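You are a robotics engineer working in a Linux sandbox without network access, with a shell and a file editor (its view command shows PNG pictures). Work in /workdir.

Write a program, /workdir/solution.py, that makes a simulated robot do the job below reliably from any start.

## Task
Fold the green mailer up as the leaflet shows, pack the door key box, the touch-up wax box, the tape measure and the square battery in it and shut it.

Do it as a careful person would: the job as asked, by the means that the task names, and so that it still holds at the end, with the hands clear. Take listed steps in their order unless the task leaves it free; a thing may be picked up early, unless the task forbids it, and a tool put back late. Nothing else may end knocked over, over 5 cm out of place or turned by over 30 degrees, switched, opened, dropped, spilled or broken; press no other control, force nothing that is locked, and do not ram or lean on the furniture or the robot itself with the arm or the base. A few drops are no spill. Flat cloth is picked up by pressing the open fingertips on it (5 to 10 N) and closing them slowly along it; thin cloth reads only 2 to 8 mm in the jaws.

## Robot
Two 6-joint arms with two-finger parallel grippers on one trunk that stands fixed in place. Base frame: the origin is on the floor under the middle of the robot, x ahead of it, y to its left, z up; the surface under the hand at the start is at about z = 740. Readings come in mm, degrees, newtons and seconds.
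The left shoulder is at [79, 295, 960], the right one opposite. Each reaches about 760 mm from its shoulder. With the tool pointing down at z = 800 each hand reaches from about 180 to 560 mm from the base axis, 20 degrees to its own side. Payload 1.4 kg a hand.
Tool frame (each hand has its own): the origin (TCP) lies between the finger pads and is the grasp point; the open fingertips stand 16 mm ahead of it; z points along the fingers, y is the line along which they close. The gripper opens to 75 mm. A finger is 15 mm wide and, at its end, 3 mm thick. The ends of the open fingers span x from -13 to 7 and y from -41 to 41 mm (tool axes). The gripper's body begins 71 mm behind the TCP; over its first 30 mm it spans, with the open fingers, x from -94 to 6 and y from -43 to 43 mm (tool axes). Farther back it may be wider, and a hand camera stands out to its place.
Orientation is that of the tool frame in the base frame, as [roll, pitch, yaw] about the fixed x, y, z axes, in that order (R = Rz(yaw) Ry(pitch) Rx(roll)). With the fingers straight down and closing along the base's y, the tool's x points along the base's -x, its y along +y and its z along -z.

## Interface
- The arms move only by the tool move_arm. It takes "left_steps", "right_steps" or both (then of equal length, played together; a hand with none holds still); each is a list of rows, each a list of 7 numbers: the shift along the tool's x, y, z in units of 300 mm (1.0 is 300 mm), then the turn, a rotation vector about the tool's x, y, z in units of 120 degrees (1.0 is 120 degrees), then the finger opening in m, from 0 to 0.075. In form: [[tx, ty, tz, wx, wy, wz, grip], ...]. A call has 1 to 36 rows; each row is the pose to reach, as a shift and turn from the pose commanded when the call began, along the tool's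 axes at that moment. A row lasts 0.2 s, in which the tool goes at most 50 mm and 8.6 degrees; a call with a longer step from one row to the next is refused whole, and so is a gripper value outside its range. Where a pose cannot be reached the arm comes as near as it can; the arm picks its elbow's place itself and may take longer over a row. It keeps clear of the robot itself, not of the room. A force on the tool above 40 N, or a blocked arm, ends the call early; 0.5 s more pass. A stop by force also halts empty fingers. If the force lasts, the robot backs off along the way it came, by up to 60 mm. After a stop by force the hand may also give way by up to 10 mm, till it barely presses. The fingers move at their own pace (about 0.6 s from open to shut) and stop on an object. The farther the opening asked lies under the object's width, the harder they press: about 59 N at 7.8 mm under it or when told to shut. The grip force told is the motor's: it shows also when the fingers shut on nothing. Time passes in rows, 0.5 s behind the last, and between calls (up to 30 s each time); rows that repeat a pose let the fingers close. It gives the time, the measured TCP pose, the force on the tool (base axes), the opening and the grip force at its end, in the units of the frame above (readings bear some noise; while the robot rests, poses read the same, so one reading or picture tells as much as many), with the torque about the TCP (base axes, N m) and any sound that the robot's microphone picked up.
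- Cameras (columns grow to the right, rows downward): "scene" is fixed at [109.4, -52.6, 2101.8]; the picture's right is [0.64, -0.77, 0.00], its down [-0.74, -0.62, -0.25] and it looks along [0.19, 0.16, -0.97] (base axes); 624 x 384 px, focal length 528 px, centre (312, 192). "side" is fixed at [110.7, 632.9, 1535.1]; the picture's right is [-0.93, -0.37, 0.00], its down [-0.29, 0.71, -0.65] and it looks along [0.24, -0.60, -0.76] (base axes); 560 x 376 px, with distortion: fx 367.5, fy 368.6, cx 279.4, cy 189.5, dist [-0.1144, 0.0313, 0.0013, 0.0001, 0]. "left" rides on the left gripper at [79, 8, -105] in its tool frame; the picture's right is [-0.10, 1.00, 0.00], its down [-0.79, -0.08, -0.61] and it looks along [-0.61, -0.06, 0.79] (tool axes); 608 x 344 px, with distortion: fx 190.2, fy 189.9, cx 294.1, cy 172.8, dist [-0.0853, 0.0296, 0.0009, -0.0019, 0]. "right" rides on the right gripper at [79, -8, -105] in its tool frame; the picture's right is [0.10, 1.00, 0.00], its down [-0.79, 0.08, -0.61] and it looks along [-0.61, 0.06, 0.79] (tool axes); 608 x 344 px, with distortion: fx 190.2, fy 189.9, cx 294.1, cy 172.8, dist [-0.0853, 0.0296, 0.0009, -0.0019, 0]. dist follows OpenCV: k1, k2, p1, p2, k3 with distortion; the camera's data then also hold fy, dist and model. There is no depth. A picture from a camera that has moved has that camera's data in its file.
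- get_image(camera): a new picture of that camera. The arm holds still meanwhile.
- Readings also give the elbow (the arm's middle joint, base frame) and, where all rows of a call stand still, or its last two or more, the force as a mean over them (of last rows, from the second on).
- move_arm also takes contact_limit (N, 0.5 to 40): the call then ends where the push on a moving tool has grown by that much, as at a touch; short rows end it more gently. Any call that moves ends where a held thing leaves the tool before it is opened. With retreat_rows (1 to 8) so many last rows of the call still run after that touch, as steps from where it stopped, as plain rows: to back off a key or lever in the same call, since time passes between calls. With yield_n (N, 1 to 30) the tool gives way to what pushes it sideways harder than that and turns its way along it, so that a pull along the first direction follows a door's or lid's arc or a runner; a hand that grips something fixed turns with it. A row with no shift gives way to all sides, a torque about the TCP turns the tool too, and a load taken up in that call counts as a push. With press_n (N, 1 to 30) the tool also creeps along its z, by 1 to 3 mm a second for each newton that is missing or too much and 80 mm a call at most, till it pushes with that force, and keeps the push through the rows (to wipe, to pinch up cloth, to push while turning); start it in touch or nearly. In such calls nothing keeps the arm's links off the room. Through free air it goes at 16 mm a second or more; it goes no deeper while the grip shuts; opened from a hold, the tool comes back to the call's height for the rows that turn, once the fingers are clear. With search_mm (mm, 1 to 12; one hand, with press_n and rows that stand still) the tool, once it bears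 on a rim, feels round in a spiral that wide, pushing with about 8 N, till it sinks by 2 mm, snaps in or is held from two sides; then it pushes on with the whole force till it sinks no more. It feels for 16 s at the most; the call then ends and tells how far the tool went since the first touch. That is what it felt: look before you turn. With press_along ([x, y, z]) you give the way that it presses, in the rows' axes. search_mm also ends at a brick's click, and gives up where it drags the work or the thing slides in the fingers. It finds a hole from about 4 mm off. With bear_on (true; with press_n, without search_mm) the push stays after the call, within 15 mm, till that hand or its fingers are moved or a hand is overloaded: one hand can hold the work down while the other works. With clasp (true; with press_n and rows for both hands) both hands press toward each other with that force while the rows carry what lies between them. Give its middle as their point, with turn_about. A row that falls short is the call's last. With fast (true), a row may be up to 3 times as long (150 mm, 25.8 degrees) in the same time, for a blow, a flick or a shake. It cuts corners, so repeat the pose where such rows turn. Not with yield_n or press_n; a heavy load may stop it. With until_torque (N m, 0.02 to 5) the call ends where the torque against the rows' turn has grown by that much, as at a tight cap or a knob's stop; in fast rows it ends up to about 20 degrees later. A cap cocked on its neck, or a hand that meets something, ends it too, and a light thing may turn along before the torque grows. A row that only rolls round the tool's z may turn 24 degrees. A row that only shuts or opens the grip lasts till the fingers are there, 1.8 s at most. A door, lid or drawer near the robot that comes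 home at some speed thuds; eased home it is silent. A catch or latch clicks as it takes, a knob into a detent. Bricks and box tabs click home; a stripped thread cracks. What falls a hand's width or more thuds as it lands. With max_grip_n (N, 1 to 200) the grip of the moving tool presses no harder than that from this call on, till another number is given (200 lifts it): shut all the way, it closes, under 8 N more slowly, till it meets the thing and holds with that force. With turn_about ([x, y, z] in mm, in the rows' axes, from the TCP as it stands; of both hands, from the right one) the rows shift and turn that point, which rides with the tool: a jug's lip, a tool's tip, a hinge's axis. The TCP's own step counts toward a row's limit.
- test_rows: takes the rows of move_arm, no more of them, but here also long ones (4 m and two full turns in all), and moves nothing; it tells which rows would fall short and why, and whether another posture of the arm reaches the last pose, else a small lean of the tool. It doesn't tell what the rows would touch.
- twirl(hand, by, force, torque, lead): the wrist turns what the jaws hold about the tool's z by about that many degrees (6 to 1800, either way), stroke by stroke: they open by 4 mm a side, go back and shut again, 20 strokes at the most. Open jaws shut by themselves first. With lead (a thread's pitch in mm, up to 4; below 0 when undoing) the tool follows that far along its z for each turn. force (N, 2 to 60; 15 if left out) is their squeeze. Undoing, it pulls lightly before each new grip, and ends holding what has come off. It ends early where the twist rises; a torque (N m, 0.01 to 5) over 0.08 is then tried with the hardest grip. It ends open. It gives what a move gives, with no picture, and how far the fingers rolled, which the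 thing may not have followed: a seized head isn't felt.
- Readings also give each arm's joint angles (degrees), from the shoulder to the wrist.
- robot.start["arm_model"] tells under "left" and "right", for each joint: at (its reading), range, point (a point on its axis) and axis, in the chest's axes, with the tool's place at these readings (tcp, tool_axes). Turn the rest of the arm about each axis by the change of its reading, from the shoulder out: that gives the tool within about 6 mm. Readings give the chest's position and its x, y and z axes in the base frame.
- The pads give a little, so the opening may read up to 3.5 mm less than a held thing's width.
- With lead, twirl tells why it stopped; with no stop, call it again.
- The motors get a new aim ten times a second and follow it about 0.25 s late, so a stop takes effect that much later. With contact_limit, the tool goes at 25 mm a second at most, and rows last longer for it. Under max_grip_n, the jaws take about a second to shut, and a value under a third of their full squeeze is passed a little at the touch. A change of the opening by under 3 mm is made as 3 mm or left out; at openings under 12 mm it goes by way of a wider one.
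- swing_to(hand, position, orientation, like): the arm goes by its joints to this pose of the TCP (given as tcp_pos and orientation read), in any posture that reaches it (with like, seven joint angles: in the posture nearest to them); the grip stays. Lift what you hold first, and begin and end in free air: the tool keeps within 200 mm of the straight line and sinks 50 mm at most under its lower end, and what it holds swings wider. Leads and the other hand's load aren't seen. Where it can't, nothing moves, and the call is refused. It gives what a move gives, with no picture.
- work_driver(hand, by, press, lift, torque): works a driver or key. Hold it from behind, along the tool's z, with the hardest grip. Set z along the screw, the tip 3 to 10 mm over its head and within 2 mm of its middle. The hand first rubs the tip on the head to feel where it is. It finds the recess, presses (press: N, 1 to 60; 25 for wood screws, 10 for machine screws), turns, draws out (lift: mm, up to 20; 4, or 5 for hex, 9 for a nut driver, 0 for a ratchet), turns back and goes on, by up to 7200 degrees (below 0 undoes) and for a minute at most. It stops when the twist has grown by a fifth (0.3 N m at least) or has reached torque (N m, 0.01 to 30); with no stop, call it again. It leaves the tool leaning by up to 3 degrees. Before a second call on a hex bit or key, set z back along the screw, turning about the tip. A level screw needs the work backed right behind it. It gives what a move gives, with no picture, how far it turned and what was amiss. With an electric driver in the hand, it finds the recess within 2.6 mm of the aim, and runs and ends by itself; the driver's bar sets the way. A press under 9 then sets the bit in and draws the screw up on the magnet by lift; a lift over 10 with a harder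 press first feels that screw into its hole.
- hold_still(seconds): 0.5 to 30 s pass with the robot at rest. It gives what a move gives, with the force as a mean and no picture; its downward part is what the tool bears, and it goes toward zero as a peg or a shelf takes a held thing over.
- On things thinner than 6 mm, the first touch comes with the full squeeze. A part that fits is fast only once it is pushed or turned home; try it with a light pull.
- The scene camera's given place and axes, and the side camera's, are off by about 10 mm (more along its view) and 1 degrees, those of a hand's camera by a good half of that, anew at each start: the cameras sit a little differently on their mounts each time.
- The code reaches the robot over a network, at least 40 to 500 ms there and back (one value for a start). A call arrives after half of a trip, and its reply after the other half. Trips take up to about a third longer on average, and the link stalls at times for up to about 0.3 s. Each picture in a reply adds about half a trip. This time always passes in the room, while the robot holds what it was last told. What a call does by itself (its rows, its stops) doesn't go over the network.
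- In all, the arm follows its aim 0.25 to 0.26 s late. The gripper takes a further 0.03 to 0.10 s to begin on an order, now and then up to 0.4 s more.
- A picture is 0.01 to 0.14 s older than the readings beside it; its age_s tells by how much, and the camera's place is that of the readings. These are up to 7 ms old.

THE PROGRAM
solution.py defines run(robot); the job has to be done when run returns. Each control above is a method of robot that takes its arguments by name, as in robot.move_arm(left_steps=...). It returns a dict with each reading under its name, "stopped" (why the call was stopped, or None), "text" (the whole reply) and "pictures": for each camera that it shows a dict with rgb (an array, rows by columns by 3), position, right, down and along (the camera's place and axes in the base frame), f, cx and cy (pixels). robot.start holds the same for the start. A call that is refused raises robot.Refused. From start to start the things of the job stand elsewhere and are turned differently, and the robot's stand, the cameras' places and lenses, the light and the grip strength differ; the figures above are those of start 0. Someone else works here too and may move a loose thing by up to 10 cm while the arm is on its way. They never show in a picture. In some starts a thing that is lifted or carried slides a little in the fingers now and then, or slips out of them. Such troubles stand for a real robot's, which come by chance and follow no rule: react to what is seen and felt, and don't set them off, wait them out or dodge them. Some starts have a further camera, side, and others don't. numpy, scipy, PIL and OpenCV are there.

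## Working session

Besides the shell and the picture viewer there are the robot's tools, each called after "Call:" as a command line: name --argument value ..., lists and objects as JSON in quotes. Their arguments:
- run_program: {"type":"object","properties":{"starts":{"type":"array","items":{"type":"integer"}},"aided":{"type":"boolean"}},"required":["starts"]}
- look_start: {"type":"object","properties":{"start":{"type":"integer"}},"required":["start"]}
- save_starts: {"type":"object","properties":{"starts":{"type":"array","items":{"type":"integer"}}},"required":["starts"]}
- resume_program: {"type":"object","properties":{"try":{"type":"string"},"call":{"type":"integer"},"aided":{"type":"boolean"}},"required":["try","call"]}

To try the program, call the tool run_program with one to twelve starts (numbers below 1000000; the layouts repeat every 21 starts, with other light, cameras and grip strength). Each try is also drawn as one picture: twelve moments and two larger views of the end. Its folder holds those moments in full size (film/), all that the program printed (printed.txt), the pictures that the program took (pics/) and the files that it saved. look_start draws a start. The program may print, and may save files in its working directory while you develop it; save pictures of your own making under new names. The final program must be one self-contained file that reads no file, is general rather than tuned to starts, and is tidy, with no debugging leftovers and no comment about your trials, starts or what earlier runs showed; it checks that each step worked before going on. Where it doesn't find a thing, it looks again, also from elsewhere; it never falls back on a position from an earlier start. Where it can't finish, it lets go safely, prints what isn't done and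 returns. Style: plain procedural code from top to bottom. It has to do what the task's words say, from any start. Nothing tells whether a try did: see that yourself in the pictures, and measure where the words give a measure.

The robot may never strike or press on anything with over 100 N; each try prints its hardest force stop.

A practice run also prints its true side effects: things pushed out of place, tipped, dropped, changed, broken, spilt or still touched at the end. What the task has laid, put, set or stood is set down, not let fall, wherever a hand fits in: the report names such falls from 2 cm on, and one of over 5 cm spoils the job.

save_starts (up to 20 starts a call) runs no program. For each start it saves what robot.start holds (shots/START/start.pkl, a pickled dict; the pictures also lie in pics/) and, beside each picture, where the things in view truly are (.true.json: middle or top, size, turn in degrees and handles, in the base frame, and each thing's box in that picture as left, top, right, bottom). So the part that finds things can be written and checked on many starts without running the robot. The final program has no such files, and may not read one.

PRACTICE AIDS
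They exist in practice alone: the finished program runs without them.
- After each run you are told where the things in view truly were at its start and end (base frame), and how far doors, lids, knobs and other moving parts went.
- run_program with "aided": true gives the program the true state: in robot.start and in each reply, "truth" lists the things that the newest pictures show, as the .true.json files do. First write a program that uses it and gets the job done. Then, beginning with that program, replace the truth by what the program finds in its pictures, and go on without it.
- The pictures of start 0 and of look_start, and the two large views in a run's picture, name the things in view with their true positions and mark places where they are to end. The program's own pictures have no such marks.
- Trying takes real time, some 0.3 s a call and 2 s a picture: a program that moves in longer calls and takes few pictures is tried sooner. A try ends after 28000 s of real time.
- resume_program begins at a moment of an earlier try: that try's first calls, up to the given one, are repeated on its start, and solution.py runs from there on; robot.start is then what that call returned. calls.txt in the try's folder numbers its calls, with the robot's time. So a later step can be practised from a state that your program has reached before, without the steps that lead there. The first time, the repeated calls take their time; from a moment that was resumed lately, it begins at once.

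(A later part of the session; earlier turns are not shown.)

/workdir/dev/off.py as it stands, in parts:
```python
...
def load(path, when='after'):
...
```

```bash
cd /workdir && md5sum solution.py clean_058.py && ls runs | grep 058 && ls runs/058_start110 && ls runs/058_start110/film && ls runs/058_start110/pics | grep png | tail -40 && for s in 110 113 120 125; do echo == $s; cat runs/058_start$s/printed.txt | tail -20; done
```

```text
0ef4e285389cdba2bb46c54b4d44f5f4  solution.py
0ef4e285389cdba2bb46c54b4d44f5f4  clean_058.py
058_start105
058_start107
058_start110
058_start113
058_start118
058_start119
058_start120
058_start121
058_start122
058_start123
058_start124
058_start125
calls.txt
film
film.png
pics
printed.txt
solution.py
00_0s.png
01_102s.png
02_260s.png
03_428s.png
04_545s.png
05_819s.png
06_857s.png
07_957s.png
08_1028s.png
09_1109s.png
10_1186s.png
11_1233s.png
455_right.png
457_right.png
463_scene.png
464_left.png
473_scene.png
474_left.png
475_right.png
477_right.png
483_scene.png
484_left.png
493_scene.png
494_left.png
495_right.png
498_scene.png
503_scene.png
504_left.png
514_scene.png
515_left.png
522_scene.png
523_left.png
528_scene.png
529_left.png
530_right.png
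533_scene.png
538_scene.png
539_right.png
546_scene.png
547_right.png
552_scene.png
553_left.png
554_right.png
557_scene.png
558_left.png
559_right.png
564_scene.png
565_left.png
566_right.png
587_scene.png
588_left.png
589_right.png
== 110
The mailer is folded, packed and shut.
== 113
The mailer is folded, packed and shut.
== 120
Trouble with packing the door key box: the door key box is no longer where it was.
The mailer is folded, packed and shut.
== 125
Trouble with packing the square battery: the square battery slipped out of the fingers.
Trouble with packing the square battery: stopped in row 1 (right hand): the held thing left the tool; the commanded pose is now the measured one.
The mailer is folded, packed and shut.
```

View /workdir/runs/058_start110/film.png

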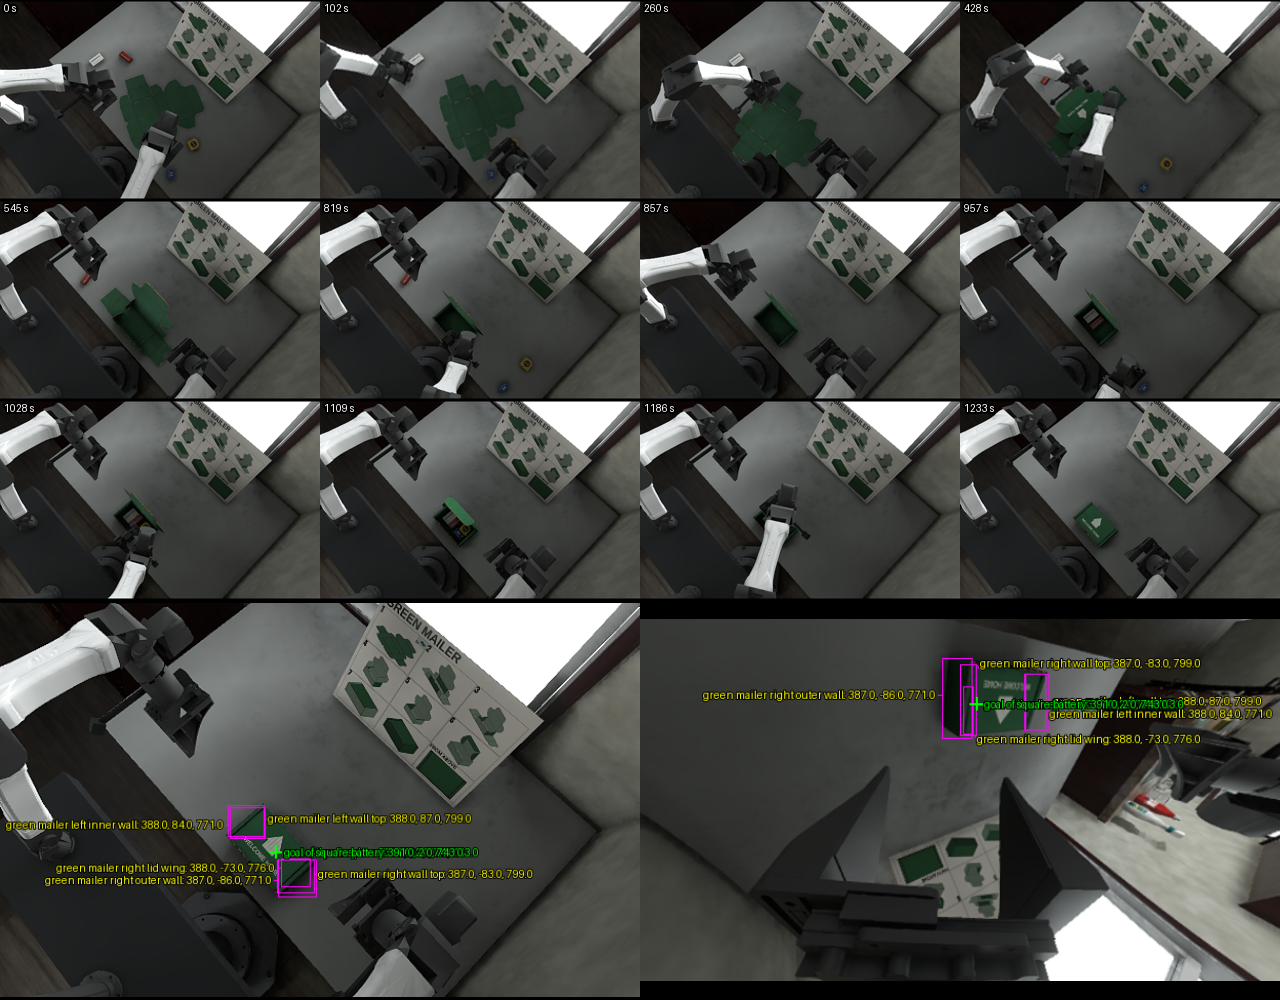

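View /workdir/runs/058_start125/film.png

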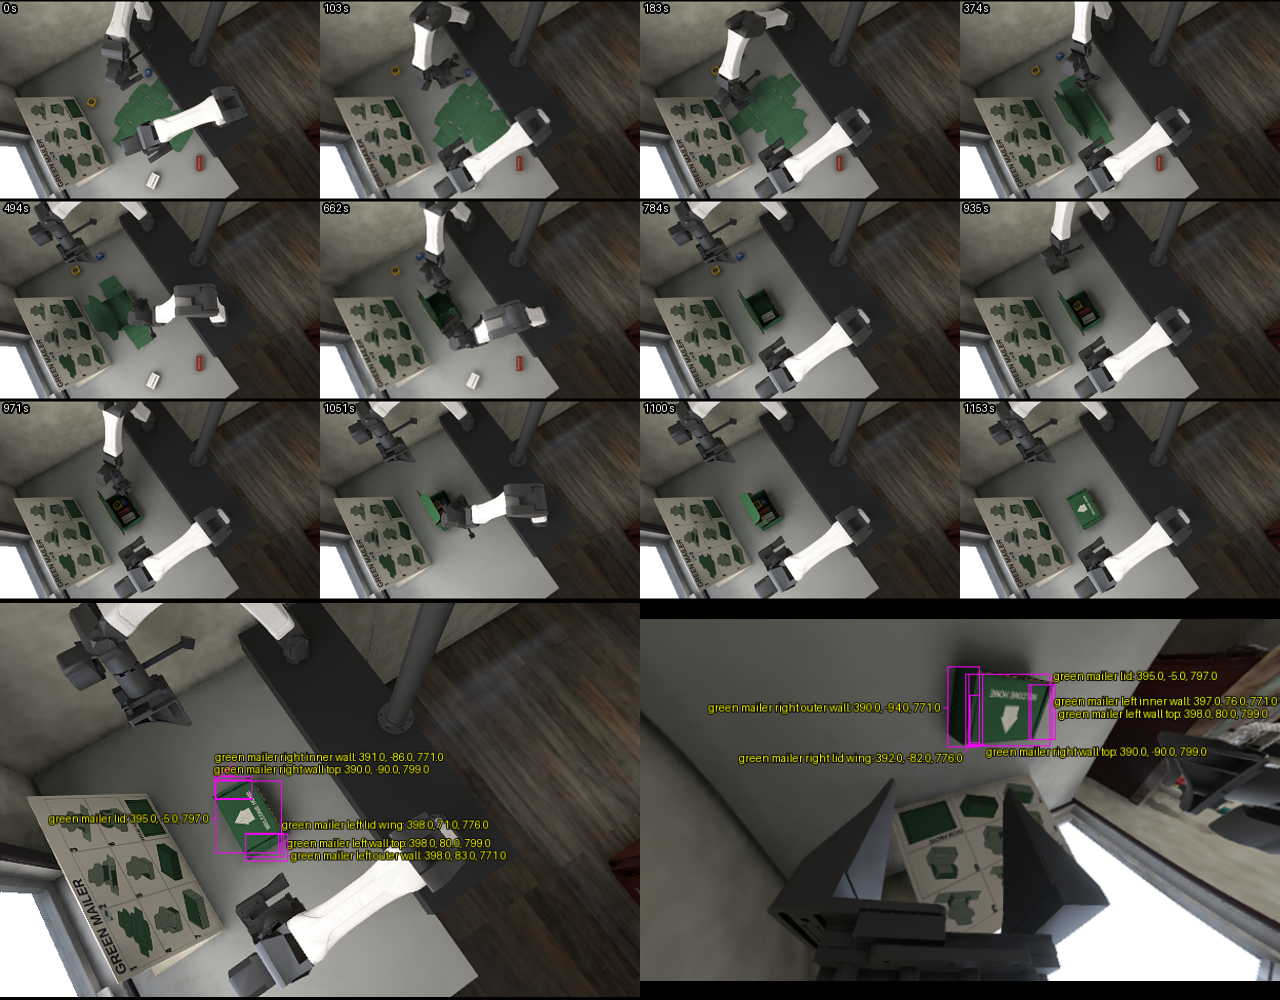

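```bash
cd /workdir && for s in 105 107 110 113 118 119 120 121 122 123 124 125; do echo == $s; cat runs/058_start$s/printed.txt; ls runs/058_start$s/pics | grep scene.png | tr '\n' ' ' | tail -c 330; echo; done
```

```text
== 105
The mailer is folded, packed and shut.
ene.png 376_scene.png 386_scene.png 396_scene.png 406_scene.png 411_scene.png 415_scene.png 419_scene.png 429_scene.png 439_scene.png 449_scene.png 459_scene.png 464_scene.png 469_scene.png 480_scene.png 488_scene.png 494_scene.png 499_scene.png 504_scene.png 512_scene.png 518_scene.png 523_scene.png 530_scene.png 548_scene.png 
== 107
Trouble with putting the square battery aside: the square battery slipped out of the fingers.
The mailer is folded, packed and shut.
ene.png 403_scene.png 409_scene.png 414_scene.png 424_scene.png 434_scene.png 444_scene.png 454_scene.png 464_scene.png 474_scene.png 484_scene.png 494_scene.png 499_scene.png 504_scene.png 515_scene.png 523_scene.png 529_scene.png 534_scene.png 539_scene.png 547_scene.png 553_scene.png 558_scene.png 565_scene.png 583_scene.png 
== 110
The mailer is folded, packed and shut.
ene.png 404_scene.png 408_scene.png 413_scene.png 423_scene.png 433_scene.png 443_scene.png 453_scene.png 463_scene.png 473_scene.png 483_scene.png 493_scene.png 498_scene.png 503_scene.png 514_scene.png 522_scene.png 528_scene.png 533_scene.png 538_scene.png 546_scene.png 552_scene.png 557_scene.png 564_scene.png 587_scene.png 
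== 113
The mailer is folded, packed and shut.
ene.png 327_scene.png 359_scene.png 365_scene.png 375_scene.png 385_scene.png 395_scene.png 405_scene.png 415_scene.png 425_scene.png 435_scene.png 445_scene.png 450_scene.png 455_scene.png 466_scene.png 474_scene.png 480_scene.png 485_scene.png 490_scene.png 498_scene.png 504_scene.png 509_scene.png 516_scene.png 534_scene.png 
== 118
The mailer is folded, packed and shut.
ene.png 390_scene.png 394_scene.png 399_scene.png 409_scene.png 419_scene.png 429_scene.png 439_scene.png 449_scene.png 459_scene.png 469_scene.png 479_scene.png 484_scene.png 489_scene.png 500_scene.png 508_scene.png 514_scene.png 519_scene.png 524_scene.png 532_scene.png 538_scene.png 543_scene.png 550_scene.png 568_scene.png 
== 119
The mailer is folded, packed and shut.
ene.png 316_scene.png 347_scene.png 353_scene.png 363_scene.png 373_scene.png 383_scene.png 393_scene.png 405_scene.png 415_scene.png 425_scene.png 435_scene.png 440_scene.png 445_scene.png 456_scene.png 464_scene.png 470_scene.png 475_scene.png 480_scene.png 488_scene.png 494_scene.png 499_scene.png 506_scene.png 524_scene.png 
== 120
Trouble with packing the door key box: the door key box is no longer where it was.
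The mailer is folded, packed and shut.
ene.png 411_scene.png 416_scene.png 424_scene.png 434_scene.png 444_scene.png 454_scene.png 464_scene.png 474_scene.png 484_scene.png 494_scene.png 504_scene.png 509_scene.png 514_scene.png 525_scene.png 533_scene.png 539_scene.png 544_scene.png 549_scene.png 557_scene.png 563_scene.png 568_scene.png 575_scene.png 593_scene.png 
== 121
The mailer is folded, packed and shut.
ene.png 323_scene.png 358_scene.png 366_scene.png 377_scene.png 387_scene.png 397_scene.png 407_scene.png 417_scene.png 427_scene.png 437_scene.png 447_scene.png 452_scene.png 457_scene.png 468_scene.png 476_scene.png 482_scene.png 487_scene.png 492_scene.png 500_scene.png 506_scene.png 511_scene.png 518_scene.png 536_scene.png 
== 122
The mailer is folded, packed and shut.
ene.png 367_scene.png 373_scene.png 378_scene.png 388_scene.png 398_scene.png 408_scene.png 418_scene.png 428_scene.png 438_scene.png 448_scene.png 458_scene.png 463_scene.png 468_scene.png 479_scene.png 487_scene.png 493_scene.png 498_scene.png 503_scene.png 511_scene.png 517_scene.png 522_scene.png 529_scene.png 547_scene.png 
== 123
The mailer is folded, packed and shut.
ene.png 311_scene.png 344_scene.png 350_scene.png 360_scene.png 370_scene.png 380_scene.png 390_scene.png 400_scene.png 410_scene.png 420_scene.png 430_scene.png 435_scene.png 440_scene.png 451_scene.png 459_scene.png 465_scene.png 470_scene.png 475_scene.png 483_scene.png 489_scene.png 494_scene.png 501_scene.png 519_scene.png 
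== 124
The mailer is folded, packed and shut.
ene.png 329_scene.png 361_scene.png 367_scene.png 377_scene.png 387_scene.png 397_scene.png 407_scene.png 417_scene.png 427_scene.png 437_scene.png 447_scene.png 452_scene.png 457_scene.png 468_scene.png 476_scene.png 482_scene.png 487_scene.png 492_scene.png 500_scene.png 506_scene.png 511_scene.png 518_scene.png 536_scene.png 
== 125
Trouble with packing the square battery: the square battery slipped out of the fingers.
Trouble with packing the square battery: stopped in row 1 (right hand): the held thing left the tool; the commanded pose is now the measured one.
The mailer is folded, packed and shut.
ene.png 354_scene.png 364_scene.png 380_scene.png 390_scene.png 400_scene.png 410_scene.png 420_scene.png 433_scene.png 451_scene.png 463_scene.png 473_scene.png 478_scene.png 483_scene.png 494_scene.png 502_scene.png 508_scene.png 513_scene.png 518_scene.png 526_scene.png 532_scene.png 537_scene.png 544_scene.png 562_scene.png 
```

```bash
cd /workdir && cat > /tmp/sheet058.py <<'E'
import glob, json, os, numpy as np, cv2
starts=[105,107,110,113,118,119,120,121,122,123,124,125]
def crop(path, half, gamma):
    im=cv2.imread(path); j=json.load(open(path.replace('.png','.json')))
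    p=np.array([390,0,770.])-np.array(j['position'])
    z=p@np.array(j['along'])
    u=j['cx']+j['f']*(p@np.array(j['right']))/z; v=j['cy']+j['f']*(p@np.array(j['down']))/z
    s=320/(2*half)
    M=np.array([[s,0,160-s*u],[0,s,160-s*v]])
    c=cv2.warpAffine(im,M,(320,320),flags=cv2.INTER_CUBIC)
    return (255*(c/255.)**gamma).astype(np.uint8)
for name,idx,g in (('packed',-13,0.5),('end',-1,0.7)):
    tiles=[]
    for s in starts:
        f=sorted(glob.glob(f'runs/058_start{s}/pics/*_scene.png'))[idx if not(name=='packed' and False) else idx]
        if name=='packed':
            f=sorted(glob.glob(f'runs/058_start{s}/pics/*_scene.png'))[-12]
        t=crop(f,62,g); cv2.putText(t,f'{s} {os.path.basename(f)[:3]}',(4,18),0,0.6,(0,255,255),2); tiles.append(t)
    cv2.imwrite(f'/tmp/sheet_{name}.png',np.vstack([np.hstack(tiles[i:i+4]) for i in (0,4,8)]))
E
python3 /tmp/sheet058.py && ls -la /tmp/sheet_packed.png /tmp/sheet_end.png
```

```text
-rw-r--r-- 1 agent agent 1283108 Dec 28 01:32 /tmp/sheet_end.png
-rw-r--r-- 1 agent agent 1538550 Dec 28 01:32 /tmp/sheet_packed.png
```

View /tmp/sheet_packed.png

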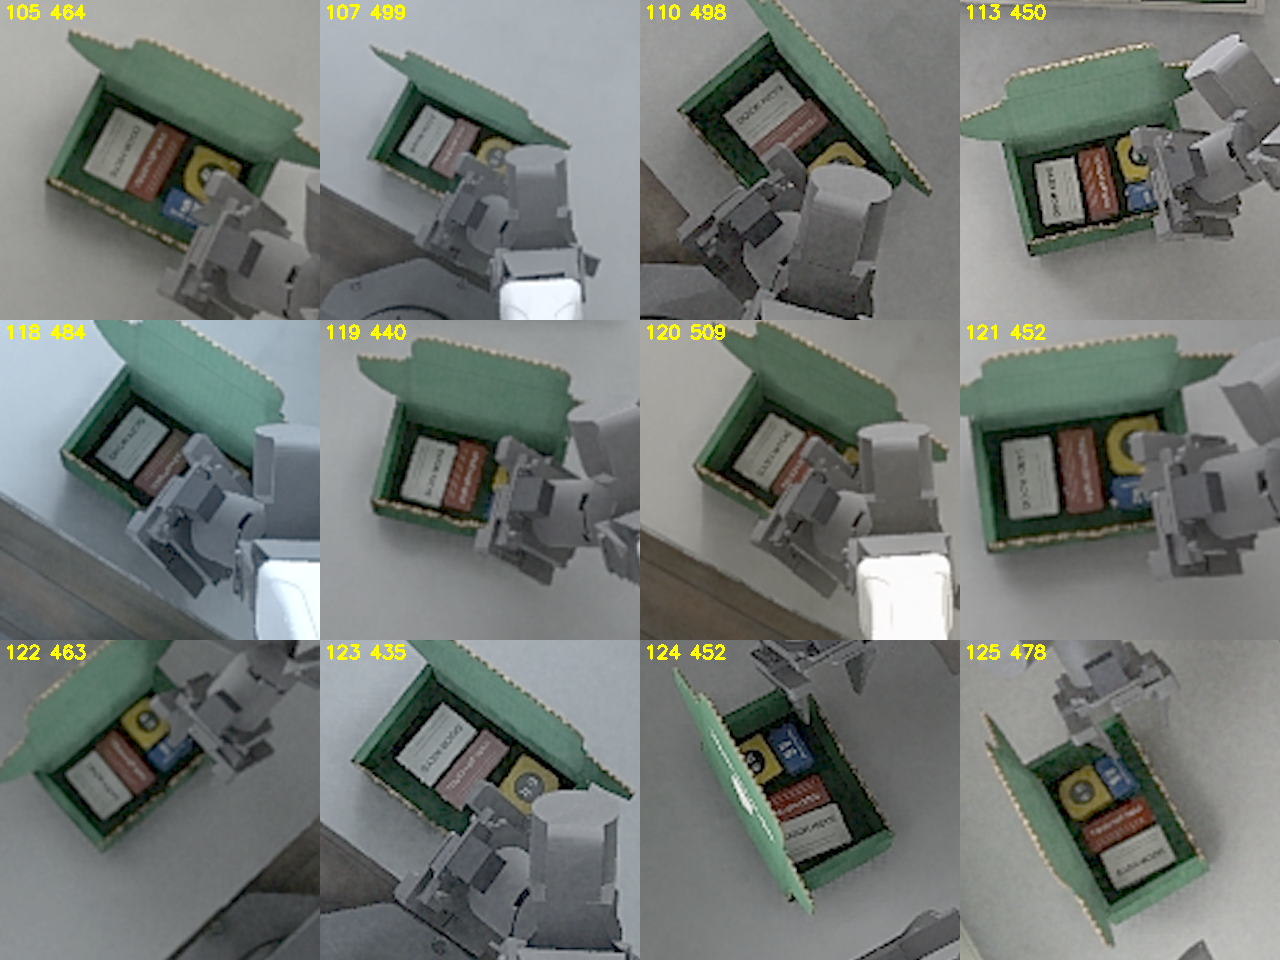

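View /tmp/sheet_end.png

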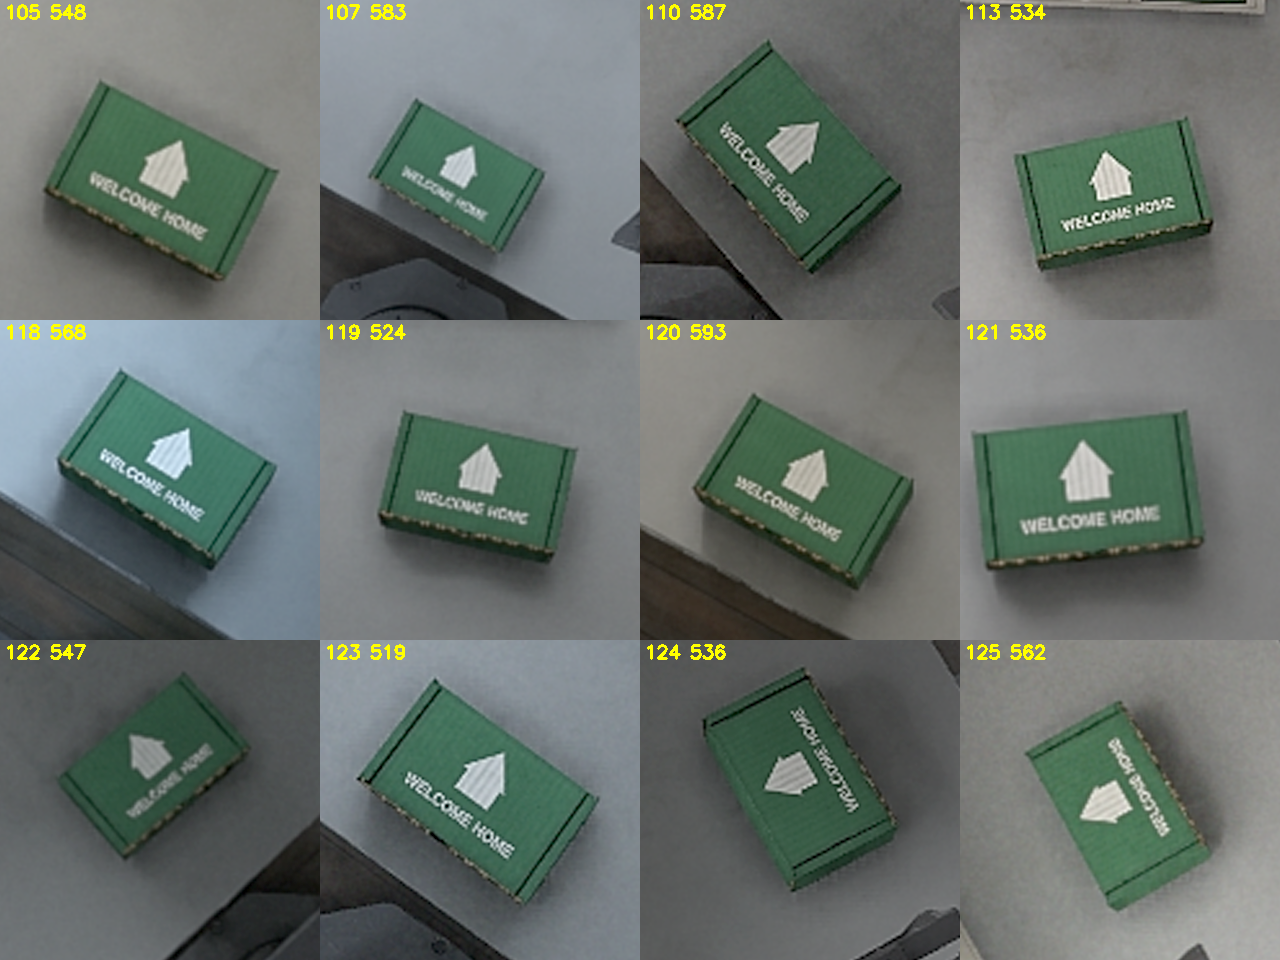

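```bash
cd /workdir && sed -i 's/\[-12\]/[-8]/' /tmp/sheet058.py && python3 /tmp/sheet058.py && cp /tmp/sheet_packed.png /tmp/sheet_packed_later.png && md5sum solution.py runs/058_start110/solution.py
```

```text
0ef4e285389cdba2bb46c54b4d44f5f4  solution.py
0ef4e285389cdba2bb46c54b4d44f5f4  runs/058_start110/solution.py
```

View /tmp/sheet_packed_later.png

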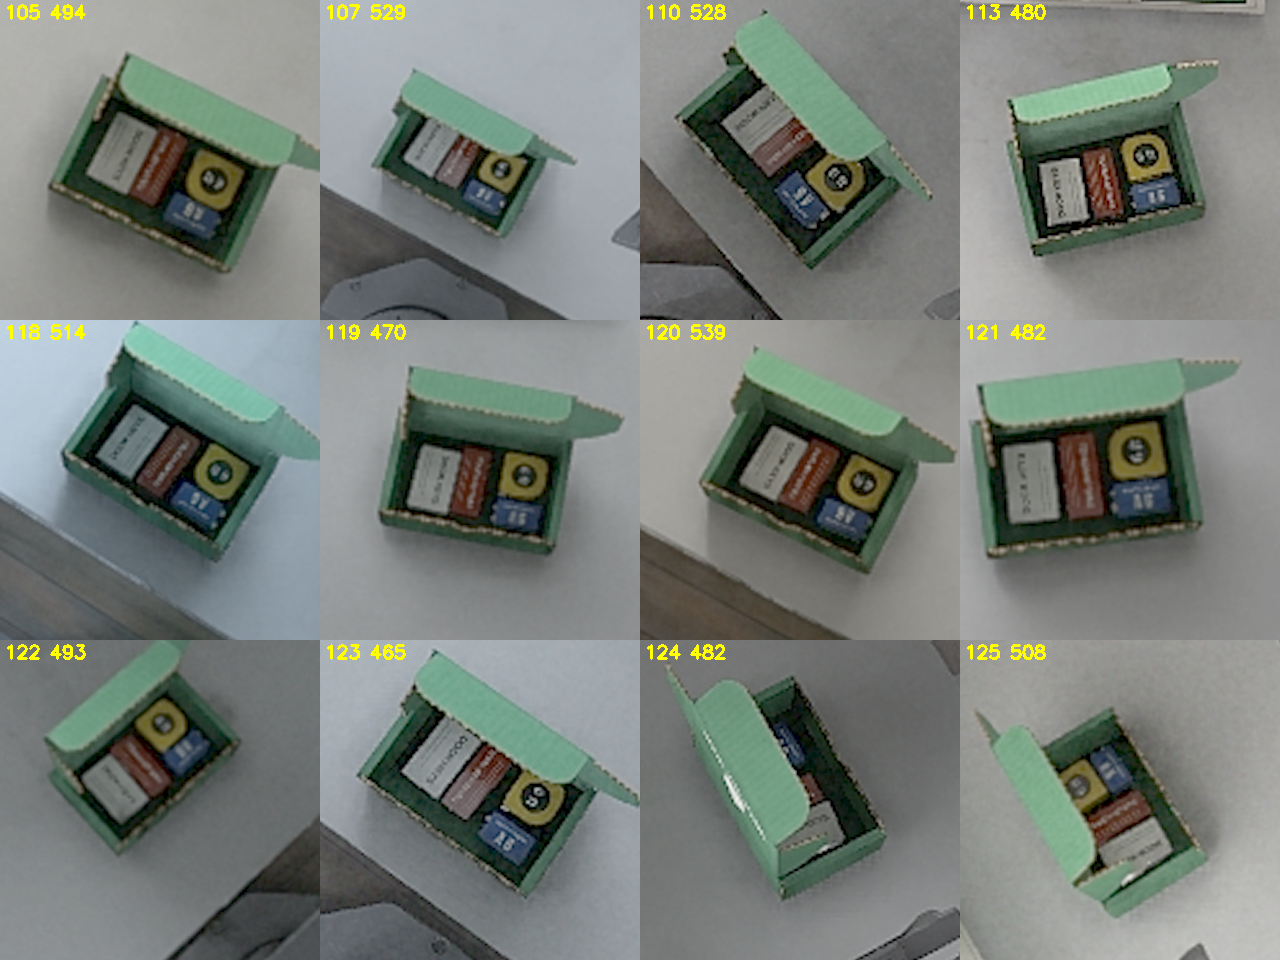

